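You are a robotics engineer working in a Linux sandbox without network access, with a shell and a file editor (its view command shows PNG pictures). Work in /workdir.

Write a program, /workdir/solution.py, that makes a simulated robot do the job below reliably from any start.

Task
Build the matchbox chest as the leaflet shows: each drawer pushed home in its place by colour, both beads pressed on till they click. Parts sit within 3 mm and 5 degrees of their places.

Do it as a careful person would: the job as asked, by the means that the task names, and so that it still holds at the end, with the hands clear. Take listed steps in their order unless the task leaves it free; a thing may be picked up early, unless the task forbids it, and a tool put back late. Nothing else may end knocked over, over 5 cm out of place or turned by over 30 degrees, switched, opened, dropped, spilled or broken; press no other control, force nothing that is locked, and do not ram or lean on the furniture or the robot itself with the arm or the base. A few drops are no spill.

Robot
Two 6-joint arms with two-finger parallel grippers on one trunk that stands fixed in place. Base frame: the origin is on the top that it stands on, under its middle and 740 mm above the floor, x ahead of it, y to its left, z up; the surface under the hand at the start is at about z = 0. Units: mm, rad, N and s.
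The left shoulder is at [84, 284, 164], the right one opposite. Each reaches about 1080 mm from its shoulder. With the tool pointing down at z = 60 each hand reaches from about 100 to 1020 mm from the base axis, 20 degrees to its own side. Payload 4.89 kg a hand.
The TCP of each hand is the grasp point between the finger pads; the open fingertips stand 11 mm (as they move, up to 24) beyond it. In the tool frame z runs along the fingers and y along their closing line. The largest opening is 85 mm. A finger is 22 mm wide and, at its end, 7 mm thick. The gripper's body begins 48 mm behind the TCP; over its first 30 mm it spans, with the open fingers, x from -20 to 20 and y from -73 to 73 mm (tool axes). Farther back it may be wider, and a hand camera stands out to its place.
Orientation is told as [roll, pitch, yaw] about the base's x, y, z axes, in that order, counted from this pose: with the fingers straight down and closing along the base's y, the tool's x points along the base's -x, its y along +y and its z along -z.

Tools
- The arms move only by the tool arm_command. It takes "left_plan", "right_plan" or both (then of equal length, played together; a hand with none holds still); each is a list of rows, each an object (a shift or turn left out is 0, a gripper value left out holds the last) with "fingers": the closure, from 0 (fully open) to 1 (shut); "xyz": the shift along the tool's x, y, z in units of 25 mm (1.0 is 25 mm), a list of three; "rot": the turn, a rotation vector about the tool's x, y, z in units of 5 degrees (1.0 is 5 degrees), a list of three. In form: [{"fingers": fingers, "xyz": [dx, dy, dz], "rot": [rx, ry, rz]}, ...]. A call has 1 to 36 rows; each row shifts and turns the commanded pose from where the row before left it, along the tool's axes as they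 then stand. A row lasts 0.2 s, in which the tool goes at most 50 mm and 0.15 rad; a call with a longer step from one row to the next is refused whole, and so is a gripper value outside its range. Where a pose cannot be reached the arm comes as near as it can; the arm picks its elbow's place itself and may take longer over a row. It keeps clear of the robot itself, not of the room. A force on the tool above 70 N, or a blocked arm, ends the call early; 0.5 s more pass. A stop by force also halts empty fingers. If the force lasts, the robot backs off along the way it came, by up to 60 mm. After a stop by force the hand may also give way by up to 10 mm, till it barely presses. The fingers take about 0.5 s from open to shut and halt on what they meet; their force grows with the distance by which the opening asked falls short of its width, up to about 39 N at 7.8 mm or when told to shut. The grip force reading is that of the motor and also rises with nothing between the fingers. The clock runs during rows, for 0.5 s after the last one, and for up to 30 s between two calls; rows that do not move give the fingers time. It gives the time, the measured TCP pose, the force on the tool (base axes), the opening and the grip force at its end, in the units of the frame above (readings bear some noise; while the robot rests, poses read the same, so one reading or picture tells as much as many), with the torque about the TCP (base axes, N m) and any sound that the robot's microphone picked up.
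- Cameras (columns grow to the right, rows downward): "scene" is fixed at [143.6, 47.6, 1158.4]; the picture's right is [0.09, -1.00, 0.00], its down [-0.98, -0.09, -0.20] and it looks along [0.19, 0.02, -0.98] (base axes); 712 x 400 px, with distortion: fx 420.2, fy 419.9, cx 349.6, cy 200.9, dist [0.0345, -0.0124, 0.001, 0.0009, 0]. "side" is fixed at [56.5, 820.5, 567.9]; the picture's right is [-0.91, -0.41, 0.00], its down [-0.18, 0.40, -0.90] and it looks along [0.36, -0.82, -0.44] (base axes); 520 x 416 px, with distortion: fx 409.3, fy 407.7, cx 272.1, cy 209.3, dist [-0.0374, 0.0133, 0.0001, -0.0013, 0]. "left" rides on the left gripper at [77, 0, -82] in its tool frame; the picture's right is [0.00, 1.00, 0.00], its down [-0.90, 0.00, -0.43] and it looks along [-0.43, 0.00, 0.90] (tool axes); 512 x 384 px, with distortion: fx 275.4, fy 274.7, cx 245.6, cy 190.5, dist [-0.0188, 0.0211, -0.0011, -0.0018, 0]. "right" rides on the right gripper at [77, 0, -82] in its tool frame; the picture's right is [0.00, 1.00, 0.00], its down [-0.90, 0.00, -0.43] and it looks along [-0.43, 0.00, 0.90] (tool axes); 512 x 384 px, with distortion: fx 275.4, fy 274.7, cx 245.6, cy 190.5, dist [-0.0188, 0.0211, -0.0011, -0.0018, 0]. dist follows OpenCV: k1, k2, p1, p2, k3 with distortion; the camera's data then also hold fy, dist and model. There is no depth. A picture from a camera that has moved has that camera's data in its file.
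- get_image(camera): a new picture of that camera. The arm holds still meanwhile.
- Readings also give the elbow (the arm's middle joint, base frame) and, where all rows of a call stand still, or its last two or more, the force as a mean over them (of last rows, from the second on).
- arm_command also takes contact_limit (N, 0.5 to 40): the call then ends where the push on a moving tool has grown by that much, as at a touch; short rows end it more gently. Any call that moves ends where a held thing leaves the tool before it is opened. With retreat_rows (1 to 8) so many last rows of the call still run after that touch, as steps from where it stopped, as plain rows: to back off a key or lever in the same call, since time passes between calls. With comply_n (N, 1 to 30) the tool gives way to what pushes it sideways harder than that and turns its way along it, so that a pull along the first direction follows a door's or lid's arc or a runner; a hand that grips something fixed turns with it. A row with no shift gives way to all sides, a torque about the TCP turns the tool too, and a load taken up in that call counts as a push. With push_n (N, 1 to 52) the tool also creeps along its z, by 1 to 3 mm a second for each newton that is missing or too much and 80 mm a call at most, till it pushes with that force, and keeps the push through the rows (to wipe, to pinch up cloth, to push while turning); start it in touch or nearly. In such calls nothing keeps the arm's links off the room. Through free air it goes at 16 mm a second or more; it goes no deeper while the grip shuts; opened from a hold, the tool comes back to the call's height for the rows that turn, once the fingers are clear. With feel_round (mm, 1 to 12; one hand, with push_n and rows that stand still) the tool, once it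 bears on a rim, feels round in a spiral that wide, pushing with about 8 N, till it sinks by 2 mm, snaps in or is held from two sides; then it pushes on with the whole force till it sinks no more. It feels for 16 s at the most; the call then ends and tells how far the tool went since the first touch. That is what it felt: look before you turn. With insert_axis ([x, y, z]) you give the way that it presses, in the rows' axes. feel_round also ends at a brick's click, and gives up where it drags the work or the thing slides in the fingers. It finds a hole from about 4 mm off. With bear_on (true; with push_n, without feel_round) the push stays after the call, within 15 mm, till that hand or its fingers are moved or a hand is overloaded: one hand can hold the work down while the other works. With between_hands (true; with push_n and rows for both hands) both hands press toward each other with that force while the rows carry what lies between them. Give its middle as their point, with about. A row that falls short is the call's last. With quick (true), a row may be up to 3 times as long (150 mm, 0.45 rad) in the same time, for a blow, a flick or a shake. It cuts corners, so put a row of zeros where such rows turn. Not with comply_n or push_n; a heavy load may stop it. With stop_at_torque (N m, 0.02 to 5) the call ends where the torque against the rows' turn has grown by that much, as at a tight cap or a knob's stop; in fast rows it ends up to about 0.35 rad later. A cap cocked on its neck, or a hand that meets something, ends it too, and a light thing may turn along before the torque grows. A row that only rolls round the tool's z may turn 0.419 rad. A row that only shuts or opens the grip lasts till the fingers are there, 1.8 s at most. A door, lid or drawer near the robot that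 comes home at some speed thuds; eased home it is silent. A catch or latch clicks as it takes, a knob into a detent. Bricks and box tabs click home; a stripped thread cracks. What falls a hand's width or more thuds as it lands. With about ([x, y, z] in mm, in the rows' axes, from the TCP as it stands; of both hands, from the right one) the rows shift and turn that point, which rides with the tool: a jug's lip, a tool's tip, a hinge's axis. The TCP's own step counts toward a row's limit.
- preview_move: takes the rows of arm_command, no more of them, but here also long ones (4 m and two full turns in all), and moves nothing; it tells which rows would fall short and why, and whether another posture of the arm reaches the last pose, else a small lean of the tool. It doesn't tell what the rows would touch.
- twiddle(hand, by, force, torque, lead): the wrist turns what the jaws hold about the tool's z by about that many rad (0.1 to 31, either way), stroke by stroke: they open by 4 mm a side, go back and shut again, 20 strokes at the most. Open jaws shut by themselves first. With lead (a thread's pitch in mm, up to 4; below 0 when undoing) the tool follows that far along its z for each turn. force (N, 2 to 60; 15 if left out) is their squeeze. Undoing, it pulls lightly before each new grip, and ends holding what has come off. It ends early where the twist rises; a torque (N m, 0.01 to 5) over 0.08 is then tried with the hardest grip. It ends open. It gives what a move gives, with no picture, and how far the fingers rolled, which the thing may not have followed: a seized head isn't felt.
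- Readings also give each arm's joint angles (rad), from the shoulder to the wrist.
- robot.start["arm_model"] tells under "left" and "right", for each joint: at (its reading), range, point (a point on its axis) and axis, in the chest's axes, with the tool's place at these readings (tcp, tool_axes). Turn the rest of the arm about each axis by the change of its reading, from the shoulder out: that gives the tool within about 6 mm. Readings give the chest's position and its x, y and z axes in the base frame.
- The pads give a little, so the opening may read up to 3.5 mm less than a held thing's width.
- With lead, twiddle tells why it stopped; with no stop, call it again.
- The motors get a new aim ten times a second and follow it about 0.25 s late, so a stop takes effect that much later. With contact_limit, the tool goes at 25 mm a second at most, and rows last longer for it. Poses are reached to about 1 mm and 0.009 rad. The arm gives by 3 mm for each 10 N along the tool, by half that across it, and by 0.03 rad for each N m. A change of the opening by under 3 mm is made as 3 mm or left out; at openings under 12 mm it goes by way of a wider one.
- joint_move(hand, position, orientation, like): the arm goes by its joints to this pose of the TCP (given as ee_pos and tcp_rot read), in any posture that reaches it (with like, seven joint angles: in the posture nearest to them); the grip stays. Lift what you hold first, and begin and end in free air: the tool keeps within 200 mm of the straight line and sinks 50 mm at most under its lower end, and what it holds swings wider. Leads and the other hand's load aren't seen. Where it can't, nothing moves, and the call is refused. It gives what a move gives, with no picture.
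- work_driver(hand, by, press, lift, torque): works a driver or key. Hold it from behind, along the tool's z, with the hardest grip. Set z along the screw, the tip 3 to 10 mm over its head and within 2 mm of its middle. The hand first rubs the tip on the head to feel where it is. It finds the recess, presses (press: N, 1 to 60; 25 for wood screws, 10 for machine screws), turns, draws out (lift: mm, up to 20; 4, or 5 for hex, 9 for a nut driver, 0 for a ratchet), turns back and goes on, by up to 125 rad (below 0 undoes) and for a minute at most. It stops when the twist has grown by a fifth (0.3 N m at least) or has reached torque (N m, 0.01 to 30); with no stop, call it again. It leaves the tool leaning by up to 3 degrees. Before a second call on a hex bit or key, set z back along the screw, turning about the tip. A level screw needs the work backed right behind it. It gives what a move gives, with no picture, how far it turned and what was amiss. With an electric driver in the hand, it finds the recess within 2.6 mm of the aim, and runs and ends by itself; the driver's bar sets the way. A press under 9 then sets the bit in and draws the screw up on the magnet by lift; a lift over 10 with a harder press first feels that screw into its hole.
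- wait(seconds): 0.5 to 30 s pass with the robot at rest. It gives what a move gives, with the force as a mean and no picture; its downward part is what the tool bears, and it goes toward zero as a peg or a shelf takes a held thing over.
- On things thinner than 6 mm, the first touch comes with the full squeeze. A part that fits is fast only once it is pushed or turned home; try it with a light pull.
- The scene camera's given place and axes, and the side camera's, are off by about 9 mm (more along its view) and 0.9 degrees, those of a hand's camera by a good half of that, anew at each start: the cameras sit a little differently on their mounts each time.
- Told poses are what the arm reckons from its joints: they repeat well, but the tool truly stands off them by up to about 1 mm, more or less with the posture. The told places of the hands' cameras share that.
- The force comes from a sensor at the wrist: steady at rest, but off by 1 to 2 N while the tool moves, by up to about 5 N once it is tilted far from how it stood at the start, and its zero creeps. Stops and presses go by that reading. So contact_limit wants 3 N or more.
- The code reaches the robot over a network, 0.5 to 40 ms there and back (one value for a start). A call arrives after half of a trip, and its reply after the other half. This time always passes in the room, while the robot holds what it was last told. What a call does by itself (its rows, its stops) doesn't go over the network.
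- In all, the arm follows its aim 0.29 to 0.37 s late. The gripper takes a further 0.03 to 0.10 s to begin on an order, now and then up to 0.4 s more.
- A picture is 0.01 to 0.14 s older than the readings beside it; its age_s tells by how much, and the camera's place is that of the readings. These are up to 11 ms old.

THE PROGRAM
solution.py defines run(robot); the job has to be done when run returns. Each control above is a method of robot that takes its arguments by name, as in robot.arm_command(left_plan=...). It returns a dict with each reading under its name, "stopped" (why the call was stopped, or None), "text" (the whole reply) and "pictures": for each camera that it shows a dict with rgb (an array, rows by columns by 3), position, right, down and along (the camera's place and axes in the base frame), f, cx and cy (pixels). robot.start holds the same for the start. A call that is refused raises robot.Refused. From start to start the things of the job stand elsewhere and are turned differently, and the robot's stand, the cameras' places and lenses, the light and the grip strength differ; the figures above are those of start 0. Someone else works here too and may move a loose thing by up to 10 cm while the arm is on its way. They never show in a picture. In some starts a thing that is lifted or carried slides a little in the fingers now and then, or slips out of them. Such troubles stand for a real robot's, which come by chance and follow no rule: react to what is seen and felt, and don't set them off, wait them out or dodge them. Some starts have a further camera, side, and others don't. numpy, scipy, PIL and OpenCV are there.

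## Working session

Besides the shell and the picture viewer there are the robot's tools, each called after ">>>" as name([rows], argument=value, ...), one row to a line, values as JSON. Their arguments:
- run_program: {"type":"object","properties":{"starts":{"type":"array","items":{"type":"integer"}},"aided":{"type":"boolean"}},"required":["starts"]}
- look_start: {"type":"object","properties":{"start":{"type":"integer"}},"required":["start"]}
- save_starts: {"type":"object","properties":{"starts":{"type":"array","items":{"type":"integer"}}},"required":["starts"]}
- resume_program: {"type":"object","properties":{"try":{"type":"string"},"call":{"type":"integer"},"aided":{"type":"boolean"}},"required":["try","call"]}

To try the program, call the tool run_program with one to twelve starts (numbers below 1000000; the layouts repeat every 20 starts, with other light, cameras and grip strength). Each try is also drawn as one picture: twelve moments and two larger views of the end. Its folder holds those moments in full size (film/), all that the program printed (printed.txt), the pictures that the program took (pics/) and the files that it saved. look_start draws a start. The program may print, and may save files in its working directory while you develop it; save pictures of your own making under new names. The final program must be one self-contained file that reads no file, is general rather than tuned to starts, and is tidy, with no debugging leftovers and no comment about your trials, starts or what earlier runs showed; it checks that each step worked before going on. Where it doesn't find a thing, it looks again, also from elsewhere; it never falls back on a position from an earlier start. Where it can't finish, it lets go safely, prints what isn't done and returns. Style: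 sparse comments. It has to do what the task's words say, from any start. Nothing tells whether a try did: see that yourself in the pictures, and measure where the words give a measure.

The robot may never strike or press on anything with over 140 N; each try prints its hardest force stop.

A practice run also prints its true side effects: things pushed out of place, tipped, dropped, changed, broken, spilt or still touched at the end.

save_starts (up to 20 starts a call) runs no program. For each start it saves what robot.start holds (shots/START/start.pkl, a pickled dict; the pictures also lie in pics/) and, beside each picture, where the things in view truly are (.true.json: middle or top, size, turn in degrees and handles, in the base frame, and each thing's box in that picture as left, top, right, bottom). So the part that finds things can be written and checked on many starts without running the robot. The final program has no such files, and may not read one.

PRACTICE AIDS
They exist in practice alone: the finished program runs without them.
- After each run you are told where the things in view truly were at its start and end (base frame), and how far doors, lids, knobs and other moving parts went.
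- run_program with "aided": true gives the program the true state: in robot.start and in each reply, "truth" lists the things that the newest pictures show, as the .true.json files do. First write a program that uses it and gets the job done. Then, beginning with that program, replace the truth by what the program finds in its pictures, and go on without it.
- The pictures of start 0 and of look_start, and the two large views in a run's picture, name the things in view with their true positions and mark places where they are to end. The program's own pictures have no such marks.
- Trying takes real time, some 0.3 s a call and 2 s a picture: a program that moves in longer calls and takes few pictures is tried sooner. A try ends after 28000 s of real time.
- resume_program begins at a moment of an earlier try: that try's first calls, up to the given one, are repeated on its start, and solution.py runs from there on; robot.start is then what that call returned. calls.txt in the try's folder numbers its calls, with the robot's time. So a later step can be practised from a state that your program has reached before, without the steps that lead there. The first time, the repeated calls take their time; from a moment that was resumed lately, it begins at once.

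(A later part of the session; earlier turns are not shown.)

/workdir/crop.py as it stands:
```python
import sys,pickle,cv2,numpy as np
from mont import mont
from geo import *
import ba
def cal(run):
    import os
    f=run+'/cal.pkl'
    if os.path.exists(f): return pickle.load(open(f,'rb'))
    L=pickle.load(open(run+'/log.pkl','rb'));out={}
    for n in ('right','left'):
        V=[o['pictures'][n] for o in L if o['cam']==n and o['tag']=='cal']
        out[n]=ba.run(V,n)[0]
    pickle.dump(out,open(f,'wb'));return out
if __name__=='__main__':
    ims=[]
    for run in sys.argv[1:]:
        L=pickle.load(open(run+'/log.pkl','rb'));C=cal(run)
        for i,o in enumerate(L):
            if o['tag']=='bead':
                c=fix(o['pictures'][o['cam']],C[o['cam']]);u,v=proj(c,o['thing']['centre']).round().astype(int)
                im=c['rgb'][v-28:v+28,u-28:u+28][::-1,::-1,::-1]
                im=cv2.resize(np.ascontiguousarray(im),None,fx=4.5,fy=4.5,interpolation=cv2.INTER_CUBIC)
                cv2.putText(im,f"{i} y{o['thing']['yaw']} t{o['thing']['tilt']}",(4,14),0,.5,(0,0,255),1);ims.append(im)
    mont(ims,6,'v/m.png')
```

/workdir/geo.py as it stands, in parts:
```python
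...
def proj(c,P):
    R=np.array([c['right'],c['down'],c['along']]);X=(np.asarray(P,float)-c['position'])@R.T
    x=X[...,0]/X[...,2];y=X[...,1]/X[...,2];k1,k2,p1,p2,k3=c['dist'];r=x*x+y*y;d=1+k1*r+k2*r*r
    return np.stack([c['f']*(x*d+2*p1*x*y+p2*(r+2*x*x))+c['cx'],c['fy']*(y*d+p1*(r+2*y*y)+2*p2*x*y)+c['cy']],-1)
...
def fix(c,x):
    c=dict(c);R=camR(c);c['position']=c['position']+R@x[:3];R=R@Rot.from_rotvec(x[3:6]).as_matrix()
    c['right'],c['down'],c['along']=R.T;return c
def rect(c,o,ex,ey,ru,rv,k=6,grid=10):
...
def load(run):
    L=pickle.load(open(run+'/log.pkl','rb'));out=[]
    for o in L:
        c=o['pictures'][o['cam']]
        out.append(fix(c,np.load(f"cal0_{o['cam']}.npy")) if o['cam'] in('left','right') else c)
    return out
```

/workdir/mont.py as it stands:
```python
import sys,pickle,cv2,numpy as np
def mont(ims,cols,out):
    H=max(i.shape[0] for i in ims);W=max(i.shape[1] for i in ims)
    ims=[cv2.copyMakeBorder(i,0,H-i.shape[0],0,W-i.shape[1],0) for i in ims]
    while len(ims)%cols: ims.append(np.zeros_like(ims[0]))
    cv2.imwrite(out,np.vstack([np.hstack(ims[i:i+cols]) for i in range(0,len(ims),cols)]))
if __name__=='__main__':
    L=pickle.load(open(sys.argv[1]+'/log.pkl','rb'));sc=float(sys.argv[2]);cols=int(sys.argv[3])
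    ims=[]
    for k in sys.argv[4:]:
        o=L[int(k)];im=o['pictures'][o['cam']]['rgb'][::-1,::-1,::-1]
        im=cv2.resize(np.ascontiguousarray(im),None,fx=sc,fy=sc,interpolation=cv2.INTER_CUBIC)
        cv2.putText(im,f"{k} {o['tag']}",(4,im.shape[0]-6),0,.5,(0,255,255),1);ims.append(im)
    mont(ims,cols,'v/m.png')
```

View /workdir/v/m.png

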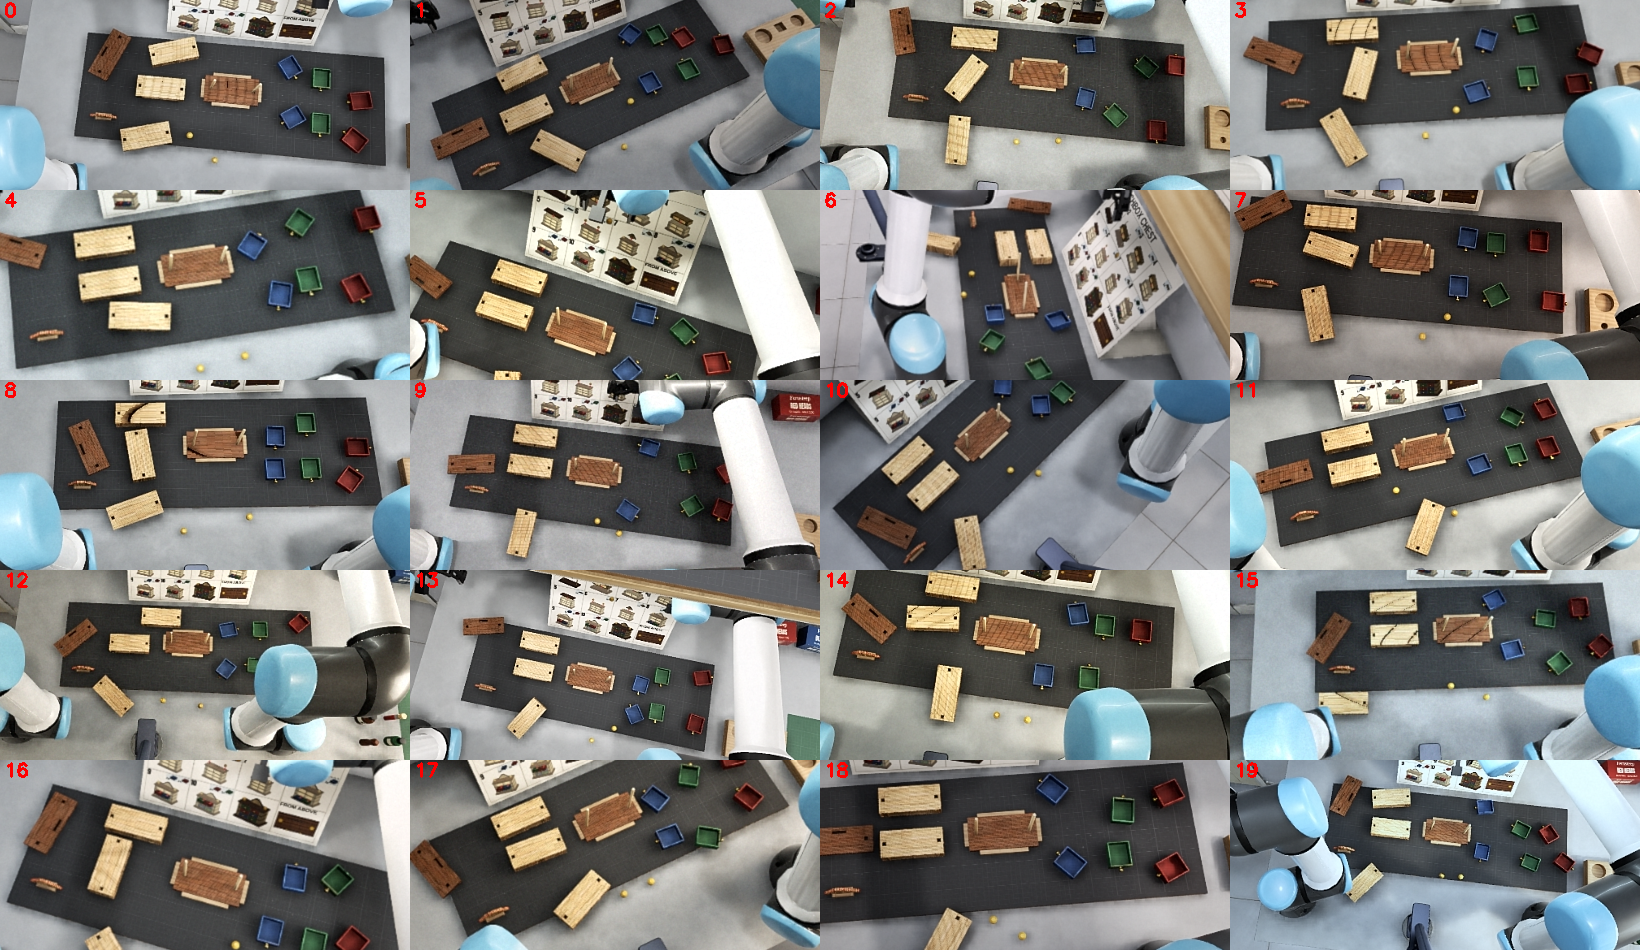

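>>> run_program(starts=[5,7,9,10,15,17], aided=true)

```text
start 5: the program ran to its end; ended at 188 s after 225 calls; force stops 0; side effects: none; picture: runs/009_start5/film.png
truly, at the start (base frame, mm): chest storey middle [424.0, 175.0, 26.0], turned -90.0 degrees; matchbox drawer middle [434.0, -160.0, 22.0], turned 3.0 degrees; matchbox drawer middle [418.0, -263.0, 22.0], turned -30.0 degrees; chest storey middle [326.0, 175.0, 26.0], turned -90.0 degrees; matchbox drawer middle [371.0, -353.0, 22.0], turned 28.0 degrees; matchbox drawer middle [285.0, -159.0, 22.0], turned 60.0 degrees; chest storey middle [121.0, 89.0, 20.0], turned 16.0 degrees; matchbox drawer middle [281.0, -267.0, 22.0], turned 137.0 degrees; matchbox drawer middle [254.0, -428.0, 22.0], turned 131.0 degrees; chest top middle [352.0, 412.0, 15.0], turned 71.0 degrees; crest middle [234.0, 325.0, 33.0], turned -90.0 degrees; corner bead middle [179.0, -34.0, 20.0], turned -166.0 degrees; corner bead middle [205.0, -129.0, 20.0], turned 118.0 degrees; chest kit leaflet middle [594.0, -18.0, 133.0], turned -91.0 degrees; windmill kit board middle [534.0, -20.0, 729.0], turned -90.0 degrees; chest plinth middle [339.0, -20.0, 68.0], turned -90.0 degrees
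truly, at the end (base frame, mm): chest storey middle [424.0, 175.0, 26.0], turned -90.0 degrees; matchbox drawer middle [434.0, -160.0, 22.0], turned 3.0 degrees; matchbox drawer middle [418.0, -263.0, 22.0], turned -30.0 degrees; chest storey middle [326.0, 175.0, 26.0], turned -90.0 degrees; matchbox drawer middle [371.0, -353.0, 22.0], turned 28.0 degrees; matchbox drawer middle [285.0, -159.0, 22.0], turned 60.0 degrees; chest storey middle [121.0, 89.0, 20.0], turned 16.0 degrees; matchbox drawer middle [281.0, -267.0, 22.0], turned 137.0 degrees; matchbox drawer middle [254.0, -428.0, 22.0], turned 131.0 degrees; chest top middle [352.0, 412.0, 15.0], turned 71.0 degrees; crest middle [234.0, 325.0, 33.0], turned -90.0 degrees; corner bead middle [179.0, -34.0, 20.0], turned -166.0 degrees; corner bead middle [205.0, -129.0, 20.0], turned 118.0 degrees; beech block middle [234.0, -595.0, 14.0], turned -90.0 degrees; stain bottle middle [114.0, -582.0, 39.0], turned -90.0 degrees; burnisher middle [39.0, -582.0, 39.0], turned -90.0 degrees

start 7: the program ran to its end; ended at 195 s after 225 calls; force stops 0; side effects: none; picture: runs/009_start7/film.png
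truly, at the start (base frame, mm): chest storey middle [474.0, 125.0, 26.0], turned -90.0 degrees; matchbox drawer middle [447.0, -238.0, 22.0], turned -96.0 degrees; matchbox drawer middle [439.0, -312.0, 22.0], turned -90.0 degrees; chest storey middle [386.0, 114.0, 26.0], turned 77.0 degrees; matchbox drawer middle [464.0, -423.0, 22.0], turned 88.0 degrees; matchbox drawer middle [314.0, -220.0, 22.0], turned -90.0 degrees; chest storey middle [218.0, 127.0, 25.0], turned -163.0 degrees; matchbox drawer middle [302.0, -312.0, 22.0], turned -149.0 degrees; matchbox drawer middle [301.0, -465.0, 22.0], turned -4.0 degrees; chest top middle [484.0, 308.0, 17.0], turned 124.0 degrees; crest middle [284.0, 275.0, 33.0], turned -90.0 degrees; corner bead middle [186.0, -139.0, 8.0], turned 90.0 degrees; corner bead middle [239.0, -197.0, 20.0], turned -44.0 degrees; chest kit leaflet middle [637.0, -58.0, 133.0], turned -90.0 degrees; chest plinth middle [389.0, -70.0, 68.0], turned -90.0 degrees; chest kit board middle [374.0, -70.0, 11.0], turned -90.0 degrees
truly, at the end (base frame, mm): chest storey middle [474.0, 125.0, 26.0], turned -90.0 degrees; matchbox drawer middle [447.0, -238.0, 22.0], turned -96.0 degrees; matchbox drawer middle [439.0, -312.0, 22.0], turned -90.0 degrees; chest storey middle [386.0, 114.0, 26.0], turned 77.0 degrees; matchbox drawer middle [464.0, -423.0, 22.0], turned 88.0 degrees; matchbox drawer middle [314.0, -220.0, 22.0], turned -90.0 degrees; chest storey middle [218.0, 127.0, 25.0], turned -163.0 degrees; matchbox drawer middle [302.0, -312.0, 22.0], turned -149.0 degrees; matchbox drawer middle [301.0, -465.0, 22.0], turned -4.0 degrees; chest top middle [484.0, 308.0, 17.0], turned 124.0 degrees; crest middle [284.0, 275.0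, 33.0], turned -90.0 degrees; corner bead middle [186.0, -139.0, 8.0], turned 90.0 degrees; corner bead middle [239.0, -197.0, 20.0], turned -44.0 degrees; beech block middle [284.0, -645.0, 14.0], turned -90.0 degrees; stain bottle middle [164.0, -632.0, 39.0], turned -90.0 degrees; wax brush middle [169.0, -712.0, 45.0], turned -90.0 degrees

start 9: the program ran to its end; ended at 192 s after 225 calls; force stops 0; side effects: none; picture: runs/009_start9/film.png
truly, at the start (base frame, mm): chest storey middle [474.0, 75.0, 26.0], turned -90.0 degrees; matchbox drawer middle [487.0, -274.0, 22.0], turned 169.0 degrees; matchbox drawer middle [451.0, -397.0, 22.0], turned -72.0 degrees; chest storey middle [376.0, 75.0, 26.0], turned -90.0 degrees; matchbox drawer middle [435.0, -520.0, 22.0], turned -54.0 degrees; matchbox drawer middle [280.0, -237.0, 22.0], turned -27.0 degrees; chest storey middle [174.0, 66.0, 20.0], turned -5.0 degrees; matchbox drawer middle [319.0, -414.0, 22.0], turned -143.0 degrees; matchbox drawer middle [319.0, -506.0, 22.0], turned -106.0 degrees; chest top middle [361.0, 259.0, 17.0], turned 99.0 degrees; crest middle [284.0, 225.0, 33.0], turned -90.0 degrees; corner bead middle [239.0, -148.0, 20.0], turned 78.0 degrees; corner bead middle [214.0, -217.0, 8.0], turned -128.0 degrees; chest kit leaflet middle [644.0, -106.0, 133.0], turned -88.0 degrees; chest plinth middle [389.0, -120.0, 68.0], turned -90.0 degrees; chest kit board middle [374.0, -120.0, 11.0], turned -90.0 degrees
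truly, at the end (base frame, mm): chest storey middle [474.0, 75.0, 26.0], turned -90.0 degrees; matchbox drawer middle [487.0, -274.0, 22.0], turned 169.0 degrees; matchbox drawer middle [451.0, -397.0, 22.0], turned -72.0 degrees; chest storey middle [376.0, 75.0, 26.0], turned -90.0 degrees; matchbox drawer middle [435.0, -520.0, 22.0], turned -54.0 degrees; matchbox drawer middle [280.0, -237.0, 22.0], turned -27.0 degrees; chest storey middle [174.0, 66.0, 20.0], turned -5.0 degrees; matchbox drawer middle [319.0, -414.0, 22.0], turned -143.0 degrees; matchbox drawer middle [319.0, -506.0, 22.0], turned -106.0 degrees; chest top middle [361.0, 259.0, 17.0], turned 99.0 degrees; crest middle [284.0, 225.0, 33.0], turned -90.0 degrees; corner bead middle [239.0, -148.0, 20.0], turned 78.0 degrees; corner bead middle [214.0, -217.0, 8.0], turned -128.0 degrees; beech block middle [284.0, -695.0, 14.0], turned -90.0 degrees; stain bottle middle [164.0, -682.0, 39.0], turned -90.0 degrees; rubbing cork middle [19.0, -682.0, 31.0], turned -90.0 degrees

start 10: the program ran to its end; ended at 183 s after 225 calls; force stops 0; side effects: none; picture: runs/009_start10/film.png
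truly, at the start (base frame, mm): chest storey middle [474.0, 75.0, 26.0], turned -90.0 degrees; matchbox drawer middle [448.0, -257.0, 22.0], turned -139.0 degrees; matchbox drawer middle [439.0, -362.0, 22.0], turned -90.0 degrees; chest storey middle [376.0, 75.0, 26.0], turned -90.0 degrees; matchbox drawer middle [439.0, -481.0, 22.0], turned 93.0 degrees; matchbox drawer middle [332.0, -289.0, 22.0], turned -132.0 degrees; chest storey middle [203.0, 112.0, 23.0], turned -34.0 degrees; matchbox drawer middle [314.0, -362.0, 22.0], turned -90.0 degrees; matchbox drawer middle [335.0, -553.0, 18.0], turned -1.0 degrees; chest top middle [383.0, 233.0, 17.0], turned -160.0 degrees; crest middle [284.0, 225.0, 33.0], turned -90.0 degrees; corner bead middle [265.0, -99.0, 20.0], turned -102.0 degrees; corner bead middle [209.0, -149.0, 8.0], turned 123.0 degrees; chest kit leaflet middle [645.0, -134.0, 133.0], turned -92.0 degrees; chest plinth middle [389.0, -120.0, 68.0], turned -90.0 degrees; windmill kit board middle [584.0, -120.0, 729.0], turned -90.0 degrees
truly, at the end (base frame, mm): chest storey middle [474.0, 75.0, 26.0], turned -90.0 degrees; matchbox drawer middle [448.0, -257.0, 22.0], turned -139.0 degrees; matchbox drawer middle [439.0, -362.0, 22.0], turned -90.0 degrees; chest storey middle [376.0, 75.0, 26.0], turned -90.0 degrees; matchbox drawer middle [439.0, -481.0, 22.0], turned 94.0 degrees; matchbox drawer middle [332.0, -289.0, 22.0], turned -132.0 degrees; chest storey middle [124.0, 138.0, 14.0], turned -34.0 degrees; matchbox drawer middle [314.0, -362.0, 22.0], turned -90.0 degrees; matchbox drawer middle [335.0, -553.0, 18.0], turned -1.0 degrees; chest top middle [383.0, 233.0, 17.0], turned -160.0 degrees; crest middle [284.0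, 225.0, 33.0], turned -90.0 degrees; corner bead middle [265.0, -99.0, 20.0], turned -102.0 degrees; corner bead middle [209.0, -149.0, 8.0], turned 123.0 degrees; beech block middle [284.0, -695.0, 14.0], turned -90.0 degrees; stain bottle middle [164.0, -682.0, 39.0], turned -90.0 degrees; wax brush middle [169.0, -762.0, 45.0], turned -90.0 degrees

start 15: the program ran to its end; ended at 179 s after 223 calls; force stops 0; side effects: none; picture: runs/009_start15/film.png
truly, at the start (base frame, mm): chest storey middle [474.0, 75.0, 26.0], turned -90.0 degrees; matchbox drawer middle [473.0, -210.0, 22.0], turned -155.0 degrees; matchbox drawer middle [414.0, -349.0, 22.0], turned 169.0 degrees; chest storey middle [376.0, 75.0, 26.0], turned -90.0 degrees; matchbox drawer middle [439.0, -454.0, 22.0], turned -90.0 degrees; matchbox drawer middle [326.0, -257.0, 22.0], turned 13.0 degrees; chest storey middle [190.0, 220.0, 14.0], turned 89.0 degrees; matchbox drawer middle [280.0, -373.0, 22.0], turned -145.0 degrees; matchbox drawer middle [325.0, -493.0, 22.0], turned -141.0 degrees; chest top middle [378.0, 260.0, 17.0], turned -34.0 degrees; crest middle [284.0, 225.0, 33.0], turned -90.0 degrees; corner bead middle [229.0, -76.0, 20.0], turned 24.0 degrees; corner bead middle [197.0, -173.0, 8.0], turned 40.0 degrees; chest kit leaflet middle [643.0, -181.0, 133.0], turned -92.0 degrees; chest plinth middle [389.0, -120.0, 68.0], turned -90.0 degrees; chest kit board middle [374.0, -120.0, 11.0], turned -90.0 degrees
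truly, at the end (base frame, mm): chest storey middle [474.0, 75.0, 26.0], turned -90.0 degrees; matchbox drawer middle [473.0, -210.0, 22.0], turned -155.0 degrees; matchbox drawer middle [414.0, -349.0, 22.0], turned 169.0 degrees; chest storey middle [376.0, 75.0, 26.0], turned -90.0 degrees; matchbox drawer middle [439.0, -454.0, 22.0], turned -90.0 degrees; matchbox drawer middle [326.0, -257.0, 22.0], turned 13.0 degrees; chest storey middle [190.0, 220.0, 14.0], turned 89.0 degrees; matchbox drawer middle [280.0, -373.0, 22.0], turned -145.0 degrees; matchbox drawer middle [325.0, -493.0, 22.0], turned -141.0 degrees; chest top middle [378.0, 260.0, 17.0], turned -34.0 degrees; crest middle [284.0, 225.0, 33.0], turned -90.0 degrees; corner bead middle [229.0, -76.0, 20.0], turned 24.0 degrees; corner bead middle [197.0, -173.0, 8.0], turned 40.0 degrees; beech block middle [284.0, -695.0, 14.0], turned -90.0 degrees; stain bottle middle [164.0, -682.0, 39.0], turned -90.0 degrees; wax brush middle [169.0, -762.0, 45.0], turned -90.0 degrees
NO [190. 231. 104.] [ 89. -10.   0.] (row 6: the arm would meet the robot's body; short by 33.0 m
NO [191. 254.  98.] [ 89. -25.   0.] (row 4: the arm would meet the robot's body; short by 14.0 m
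NO [ 95. 233. 104.] [ 89. -10.   0.] (row 5: the arm would meet the robot's body; short by 20.0 m
NO [ 96. 256.  98.] [ 89. -25.   0.] (row 4: the arm would meet the robot's body; short by 12.0 m

start 17: the program ran to its end; ended at 194 s after 225 calls; force stops 0; side effects: none; picture: runs/009_start17/film.png
truly, at the start (base frame, mm): chest storey middle [474.0, 125.0, 26.0], turned -90.0 degrees; matchbox drawer middle [384.0, -194.0, 22.0], turned 114.0 degrees; matchbox drawer middle [402.0, -305.0, 22.0], turned 54.0 degrees; chest storey middle [384.0, 123.0, 26.0], turned 86.0 degrees; matchbox drawer middle [395.0, -430.0, 22.0], turned -13.0 degrees; matchbox drawer middle [277.0, -175.0, 22.0], turned 176.0 degrees; chest storey middle [228.0, 77.0, 26.0], turned -67.0 degrees; matchbox drawer middle [233.0, -266.0, 22.0], turned -36.0 degrees; matchbox drawer middle [289.0, -402.0, 22.0], turned 111.0 degrees; chest top middle [450.0, 363.0, 14.0], turned -163.0 degrees; crest middle [284.0, 275.0, 33.0], turned -90.0 degrees; corner bead middle [201.0, -19.0, 8.0], turned -68.0 degrees; corner bead middle [200.0, -91.0, 8.0], turned 65.0 degrees; chest kit leaflet middle [646.0, -26.0, 133.0], turned -89.0 degrees; chest plinth middle [389.0, -70.0, 68.0], turned -90.0 degrees; chest kit board middle [374.0, -70.0, 11.0], turned -90.0 degrees
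truly, at the end (base frame, mm): chest storey middle [474.0, 125.0, 26.0], turned -90.0 degrees; matchbox drawer middle [384.0, -194.0, 22.0], turned 114.0 degrees; matchbox drawer middle [402.0, -305.0, 22.0], turned 54.0 degrees; chest storey middle [384.0, 123.0, 26.0], turned 86.0 degrees; matchbox drawer middle [474.0, -446.0, 22.0], turned -13.0 degrees; matchbox drawer middle [277.0, -175.0, 22.0], turned 176.0 degrees; chest storey middle [228.0, 77.0, 26.0], turned -67.0 degrees; matchbox drawer middle [233.0, -266.0, 22.0], turned -36.0 degrees; matchbox drawer middle [289.0, -402.0, 22.0], turned 111.0 degrees; chest top middle [450.0, 363.0, 14.0], turned -163.0 degrees; crest middle [284.0, 275.0, 33.0], turned -90.0 degrees; corner bead middle [201.0, -19.0, 8.0], turned -68.0 degrees; corner bead middle [200.0, -91.0, 8.0], turned 65.0 degrees; beech block middle [284.0, -645.0, 14.0], turned -90.0 degrees; stain bottle middle [164.0, -632.0, 39.0], turned -90.0 degrees; wax brush middle [169.0, -712.0, 45.0], turned -90.0 degrees
```

```bash
cd /workdir; cat > stats.py <<'E'
import pickle,cv2,numpy as np,glob
from geo import *
from crop import cal
from scipy.spatial.transform import Rotation as Rot
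out={}
for run in sorted(glob.glob('runs/00[89]*')):
    L=pickle.load(open(run+'/log.pkl','rb'));C=cal(run)
    for n in ('right','left'):
        V=[o['pictures'][n]['rgb'].astype(np.float32) for o in L if o['cam']==n and o['tag']=='cal']
        px=np.vstack([cv2.blur(v,(3,3))[130::4,::4].reshape(-1,3) for v in V])
        g=px.mean(1);dk=px[(g>40)&(g<90)];br=px[(g>120)&(g<220)]
        wb=np.median(px[g>35]/g[g>35,None],0)
        print(run[9:],n[0],C[n][:3].round(1),'dark',np.median(dk/dk.mean(1)[:,None],0).round(3),'bright',np.median(br/br.mean(1)[:,None],0).round(3),'wb',wb.round(3))
        for o in L:
            if o['cam']==n and 'thing' in o:
                t=o['thing'];c=fix(o['pictures'][n],C[n]);p=np.array(t['centre'],float)
                if o['tag']=='plinth':p[2]=24
                u,v=proj(c,p).round().astype(int);r={'bead':7,'crest':3}.get(o['tag'],16)
                if not(r<u<512-r and r<v<384-r):continue
                q=(cv2.blur(c['rgb'].astype(np.float32),(3,3))[v-r:v+r,u-r:u+r]/wb).reshape(-1,3)
                k=o['tag']
                if k=='drawer':k='rgb'[np.argmax(q.mean(0))]
                out.setdefault(k,[]).append(q)
for k,v in out.items():
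    q=np.vstack(v);h=cv2.cvtColor(q[None].astype(np.float32)/255,cv2.COLOR_RGB2HSV)[0]
    H=(h[:,0]+60)%360-60
    m=np.array([np.median(cv2.cvtColor(x[None].astype(np.float32)/255,cv2.COLOR_RGB2HSV)[0],0) for x in v]);m[:,0]=(m[:,0]+60)%360-60
    print(k,'H',np.percentile(H,[2,20,50,80,98]).round(),'S',np.percentile(h[:,1],[2,20,50,80,98]).round(2),'V',np.percentile(h[:,2],[2,20,50,80,98]).round(2),'medH',m[:,0].min().round(),m[:,0].max().round(),'medS',m[:,1].min().round(2),m[:,1].max().round(2))
E
python3 stats.py | grep -v "^left\|^right"
```

```text
start12 r [ -3.7   4.5 -16.9] dark [1.047 1.024 0.926] bright [1.052 1.019 0.932] wb [1.05  1.021 0.927]
start12 l [-1.3  1.6 -3. ] dark [1.017 1.037 0.944] bright [1.033 1.034 0.936] wb [1.025 1.035 0.942]
start3 r [ 4.   1.4 -3.2] dark [0.99  1.003 1.005] bright [0.999 1.006 0.994] wb [0.994 1.005 1.   ]
start3 l [-4.3 -4.  -6.7] dark [0.99  1.002 1.006] bright [0.991 1.004 1.006] wb [0.993 1.003 1.002]
start10 r [ 0.6  1.1 -1.4] dark [0.96  0.983 1.056] bright [0.979 0.995 1.026] wb [0.973 0.987 1.035]
start10 l [-3.1  3.1 -3.7] dark [0.957 0.997 1.044] bright [0.975 1.008 1.018] wb [0.967 1.002 1.031]
start15 r [-4.6  0.   5.1] dark [0.98  1.    1.018] bright [1.008 1.003 0.989] wb [0.996 1.001 1.   ]
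start15 l [-1.8 -2.4 -3.4] dark [0.955 1.007 1.036] bright [0.971 1.01  1.02 ] wb [0.967 1.008 1.024]
start17 r [ 0.9 -1.6  3.6] dark [1.075 0.998 0.925] bright [1.06  0.998 0.942] wb [1.072 0.998 0.927]
start17 l [-2.3  2.6 -0.6] dark [1.042 1.009 0.946] bright [1.039 1.012 0.951] wb [1.042 1.01  0.946]
start5 r [ 5.1 -0.4 -3.7] dark [1.002 1.021 0.976] bright [0.996 1.017 0.988] wb [1.004 1.019 0.976]
start5 l [  0.4   5.1 -13.1] dark [1.025 1.03  0.941] bright [1.029 1.028 0.947] wb [1.028 1.03  0.942]
start7 r [ 2.4 -7.1  4.9] dark [1.02  1.006 0.97 ] bright [1.021 1.01  0.97 ] wb [1.022 1.008 0.968]
start7 l [ -0.7   4.1 -12.7] dark [1.085 0.991 0.922] bright [1.079 0.998 0.924] wb [1.084 0.995 0.922]
start9 r [-0.9 -3.3 -2.4] dark [0.997 1.001 1.   ] bright [1.003 1.005 0.994] wb [1.002 1.003 0.994]
start9 l [5.6 3.9 1. ] dark [0.999 1.    0.999] bright [1.03  1.008 0.962] wb [1.003 1.003 0.993]
b H [217. 220. 220. 221. 222.] S [0.02 0.52 0.55 0.61 0.74] V [0.16 0.28 0.41 0.56 0.7 ] medH 210.0 221.0 medS 0.01 0.65
g H [119. 126. 129. 132. 135.] S [0.33 0.37 0.4  0.46 0.63] V [0.1  0.19 0.3  0.43 0.54] medH 121.0 134.0 medS 0.34 0.51
r H [ 1.  3.  4.  4. 32.] S [0.05 0.63 0.68 0.74 0.9 ] V [0.12 0.27 0.4  0.53 0.68] medH 2.0 33.0 medS 0.03 0.8
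bead H [40. 42. 45. 48. 61.] S [0.33 0.53 0.65 0.73 0.8 ] V [0.44 0.68 0.8  0.92 1.  ] medH 40.0 61.0 medS 0.47 0.78
plinth H [20. 21. 22. 23. 24.] S [0.51 0.56 0.59 0.64 0.7 ] V [0.27 0.36 0.44 0.54 0.66] medH 21.0 23.0 medS 0.54 0.68
storey H [28. 34. 36. 38. 42.] S [0.01 0.34 0.4  0.45 0.52] V [0.46 0.67 0.75 0.84 0.97] medH 29.0 181.0 medS 0.01 0.58
top H [20. 21. 21. 22. 23.] S [0.52 0.57 0.6  0.65 0.72] V [0.19 0.32 0.4  0.51 0.65] medH 20.0 22.0 medS 0.53 0.72
crest H [22. 27. 29. 30. 31.] S [0.53 0.56 0.59 0.62 0.69] V [0.22 0.27 0.35 0.41 0.48] medH 28.0 30.0 medS 0.54 0.64
```

```bash
cd /workdir; cat > t1.py <<'E'
import pickle,cv2,numpy as np,glob
from geo import *
from crop import cal
ims=[]
for run in ['runs/008_start12','runs/009_start7','runs/009_start9']:
    L=pickle.load(open(run+'/log.pkl','rb'));C=cal(run)
    t=[o['thing'] for o in L if o['tag']=='crest'][0];p=np.array(t['centre'],float)
    cand=[]
    for i,o in enumerate(L):
        if o['cam']!='left':continue
        c=fix(o['pictures']['left'],C['left']);d=c['position']-p
        u,v=proj(c,p)
        if 40<u<470 and 130<v<360 and d@c['along']<0: cand.append((abs(d[0])/(d@d),i,c,d))
    cand.sort(key=lambda a:-a[0])
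    for s,i,c,d in cand[:2]:
        print(run,i,d.round())
        ims.append(rect(c,(p[0]+2.6*np.sign(d[0]),p[1],13),(0,-1,0),(0,0,-1),(-42,42),(-46,8),k=6))
mont(ims,3,'v/m.png')
E
python3 t1.py
```

```text
runs/008_start12 58 [-120. -145.  175.]
runs/008_start12 63 [-51.  -1. 186.]
runs/009_start7 59 [-142.  -73.  189.]
runs/009_start7 58 [-115. -163.  187.]
runs/009_start9 59 [-148.  -54.  170.]
runs/009_start9 58 [-157. -148.  169.]
```

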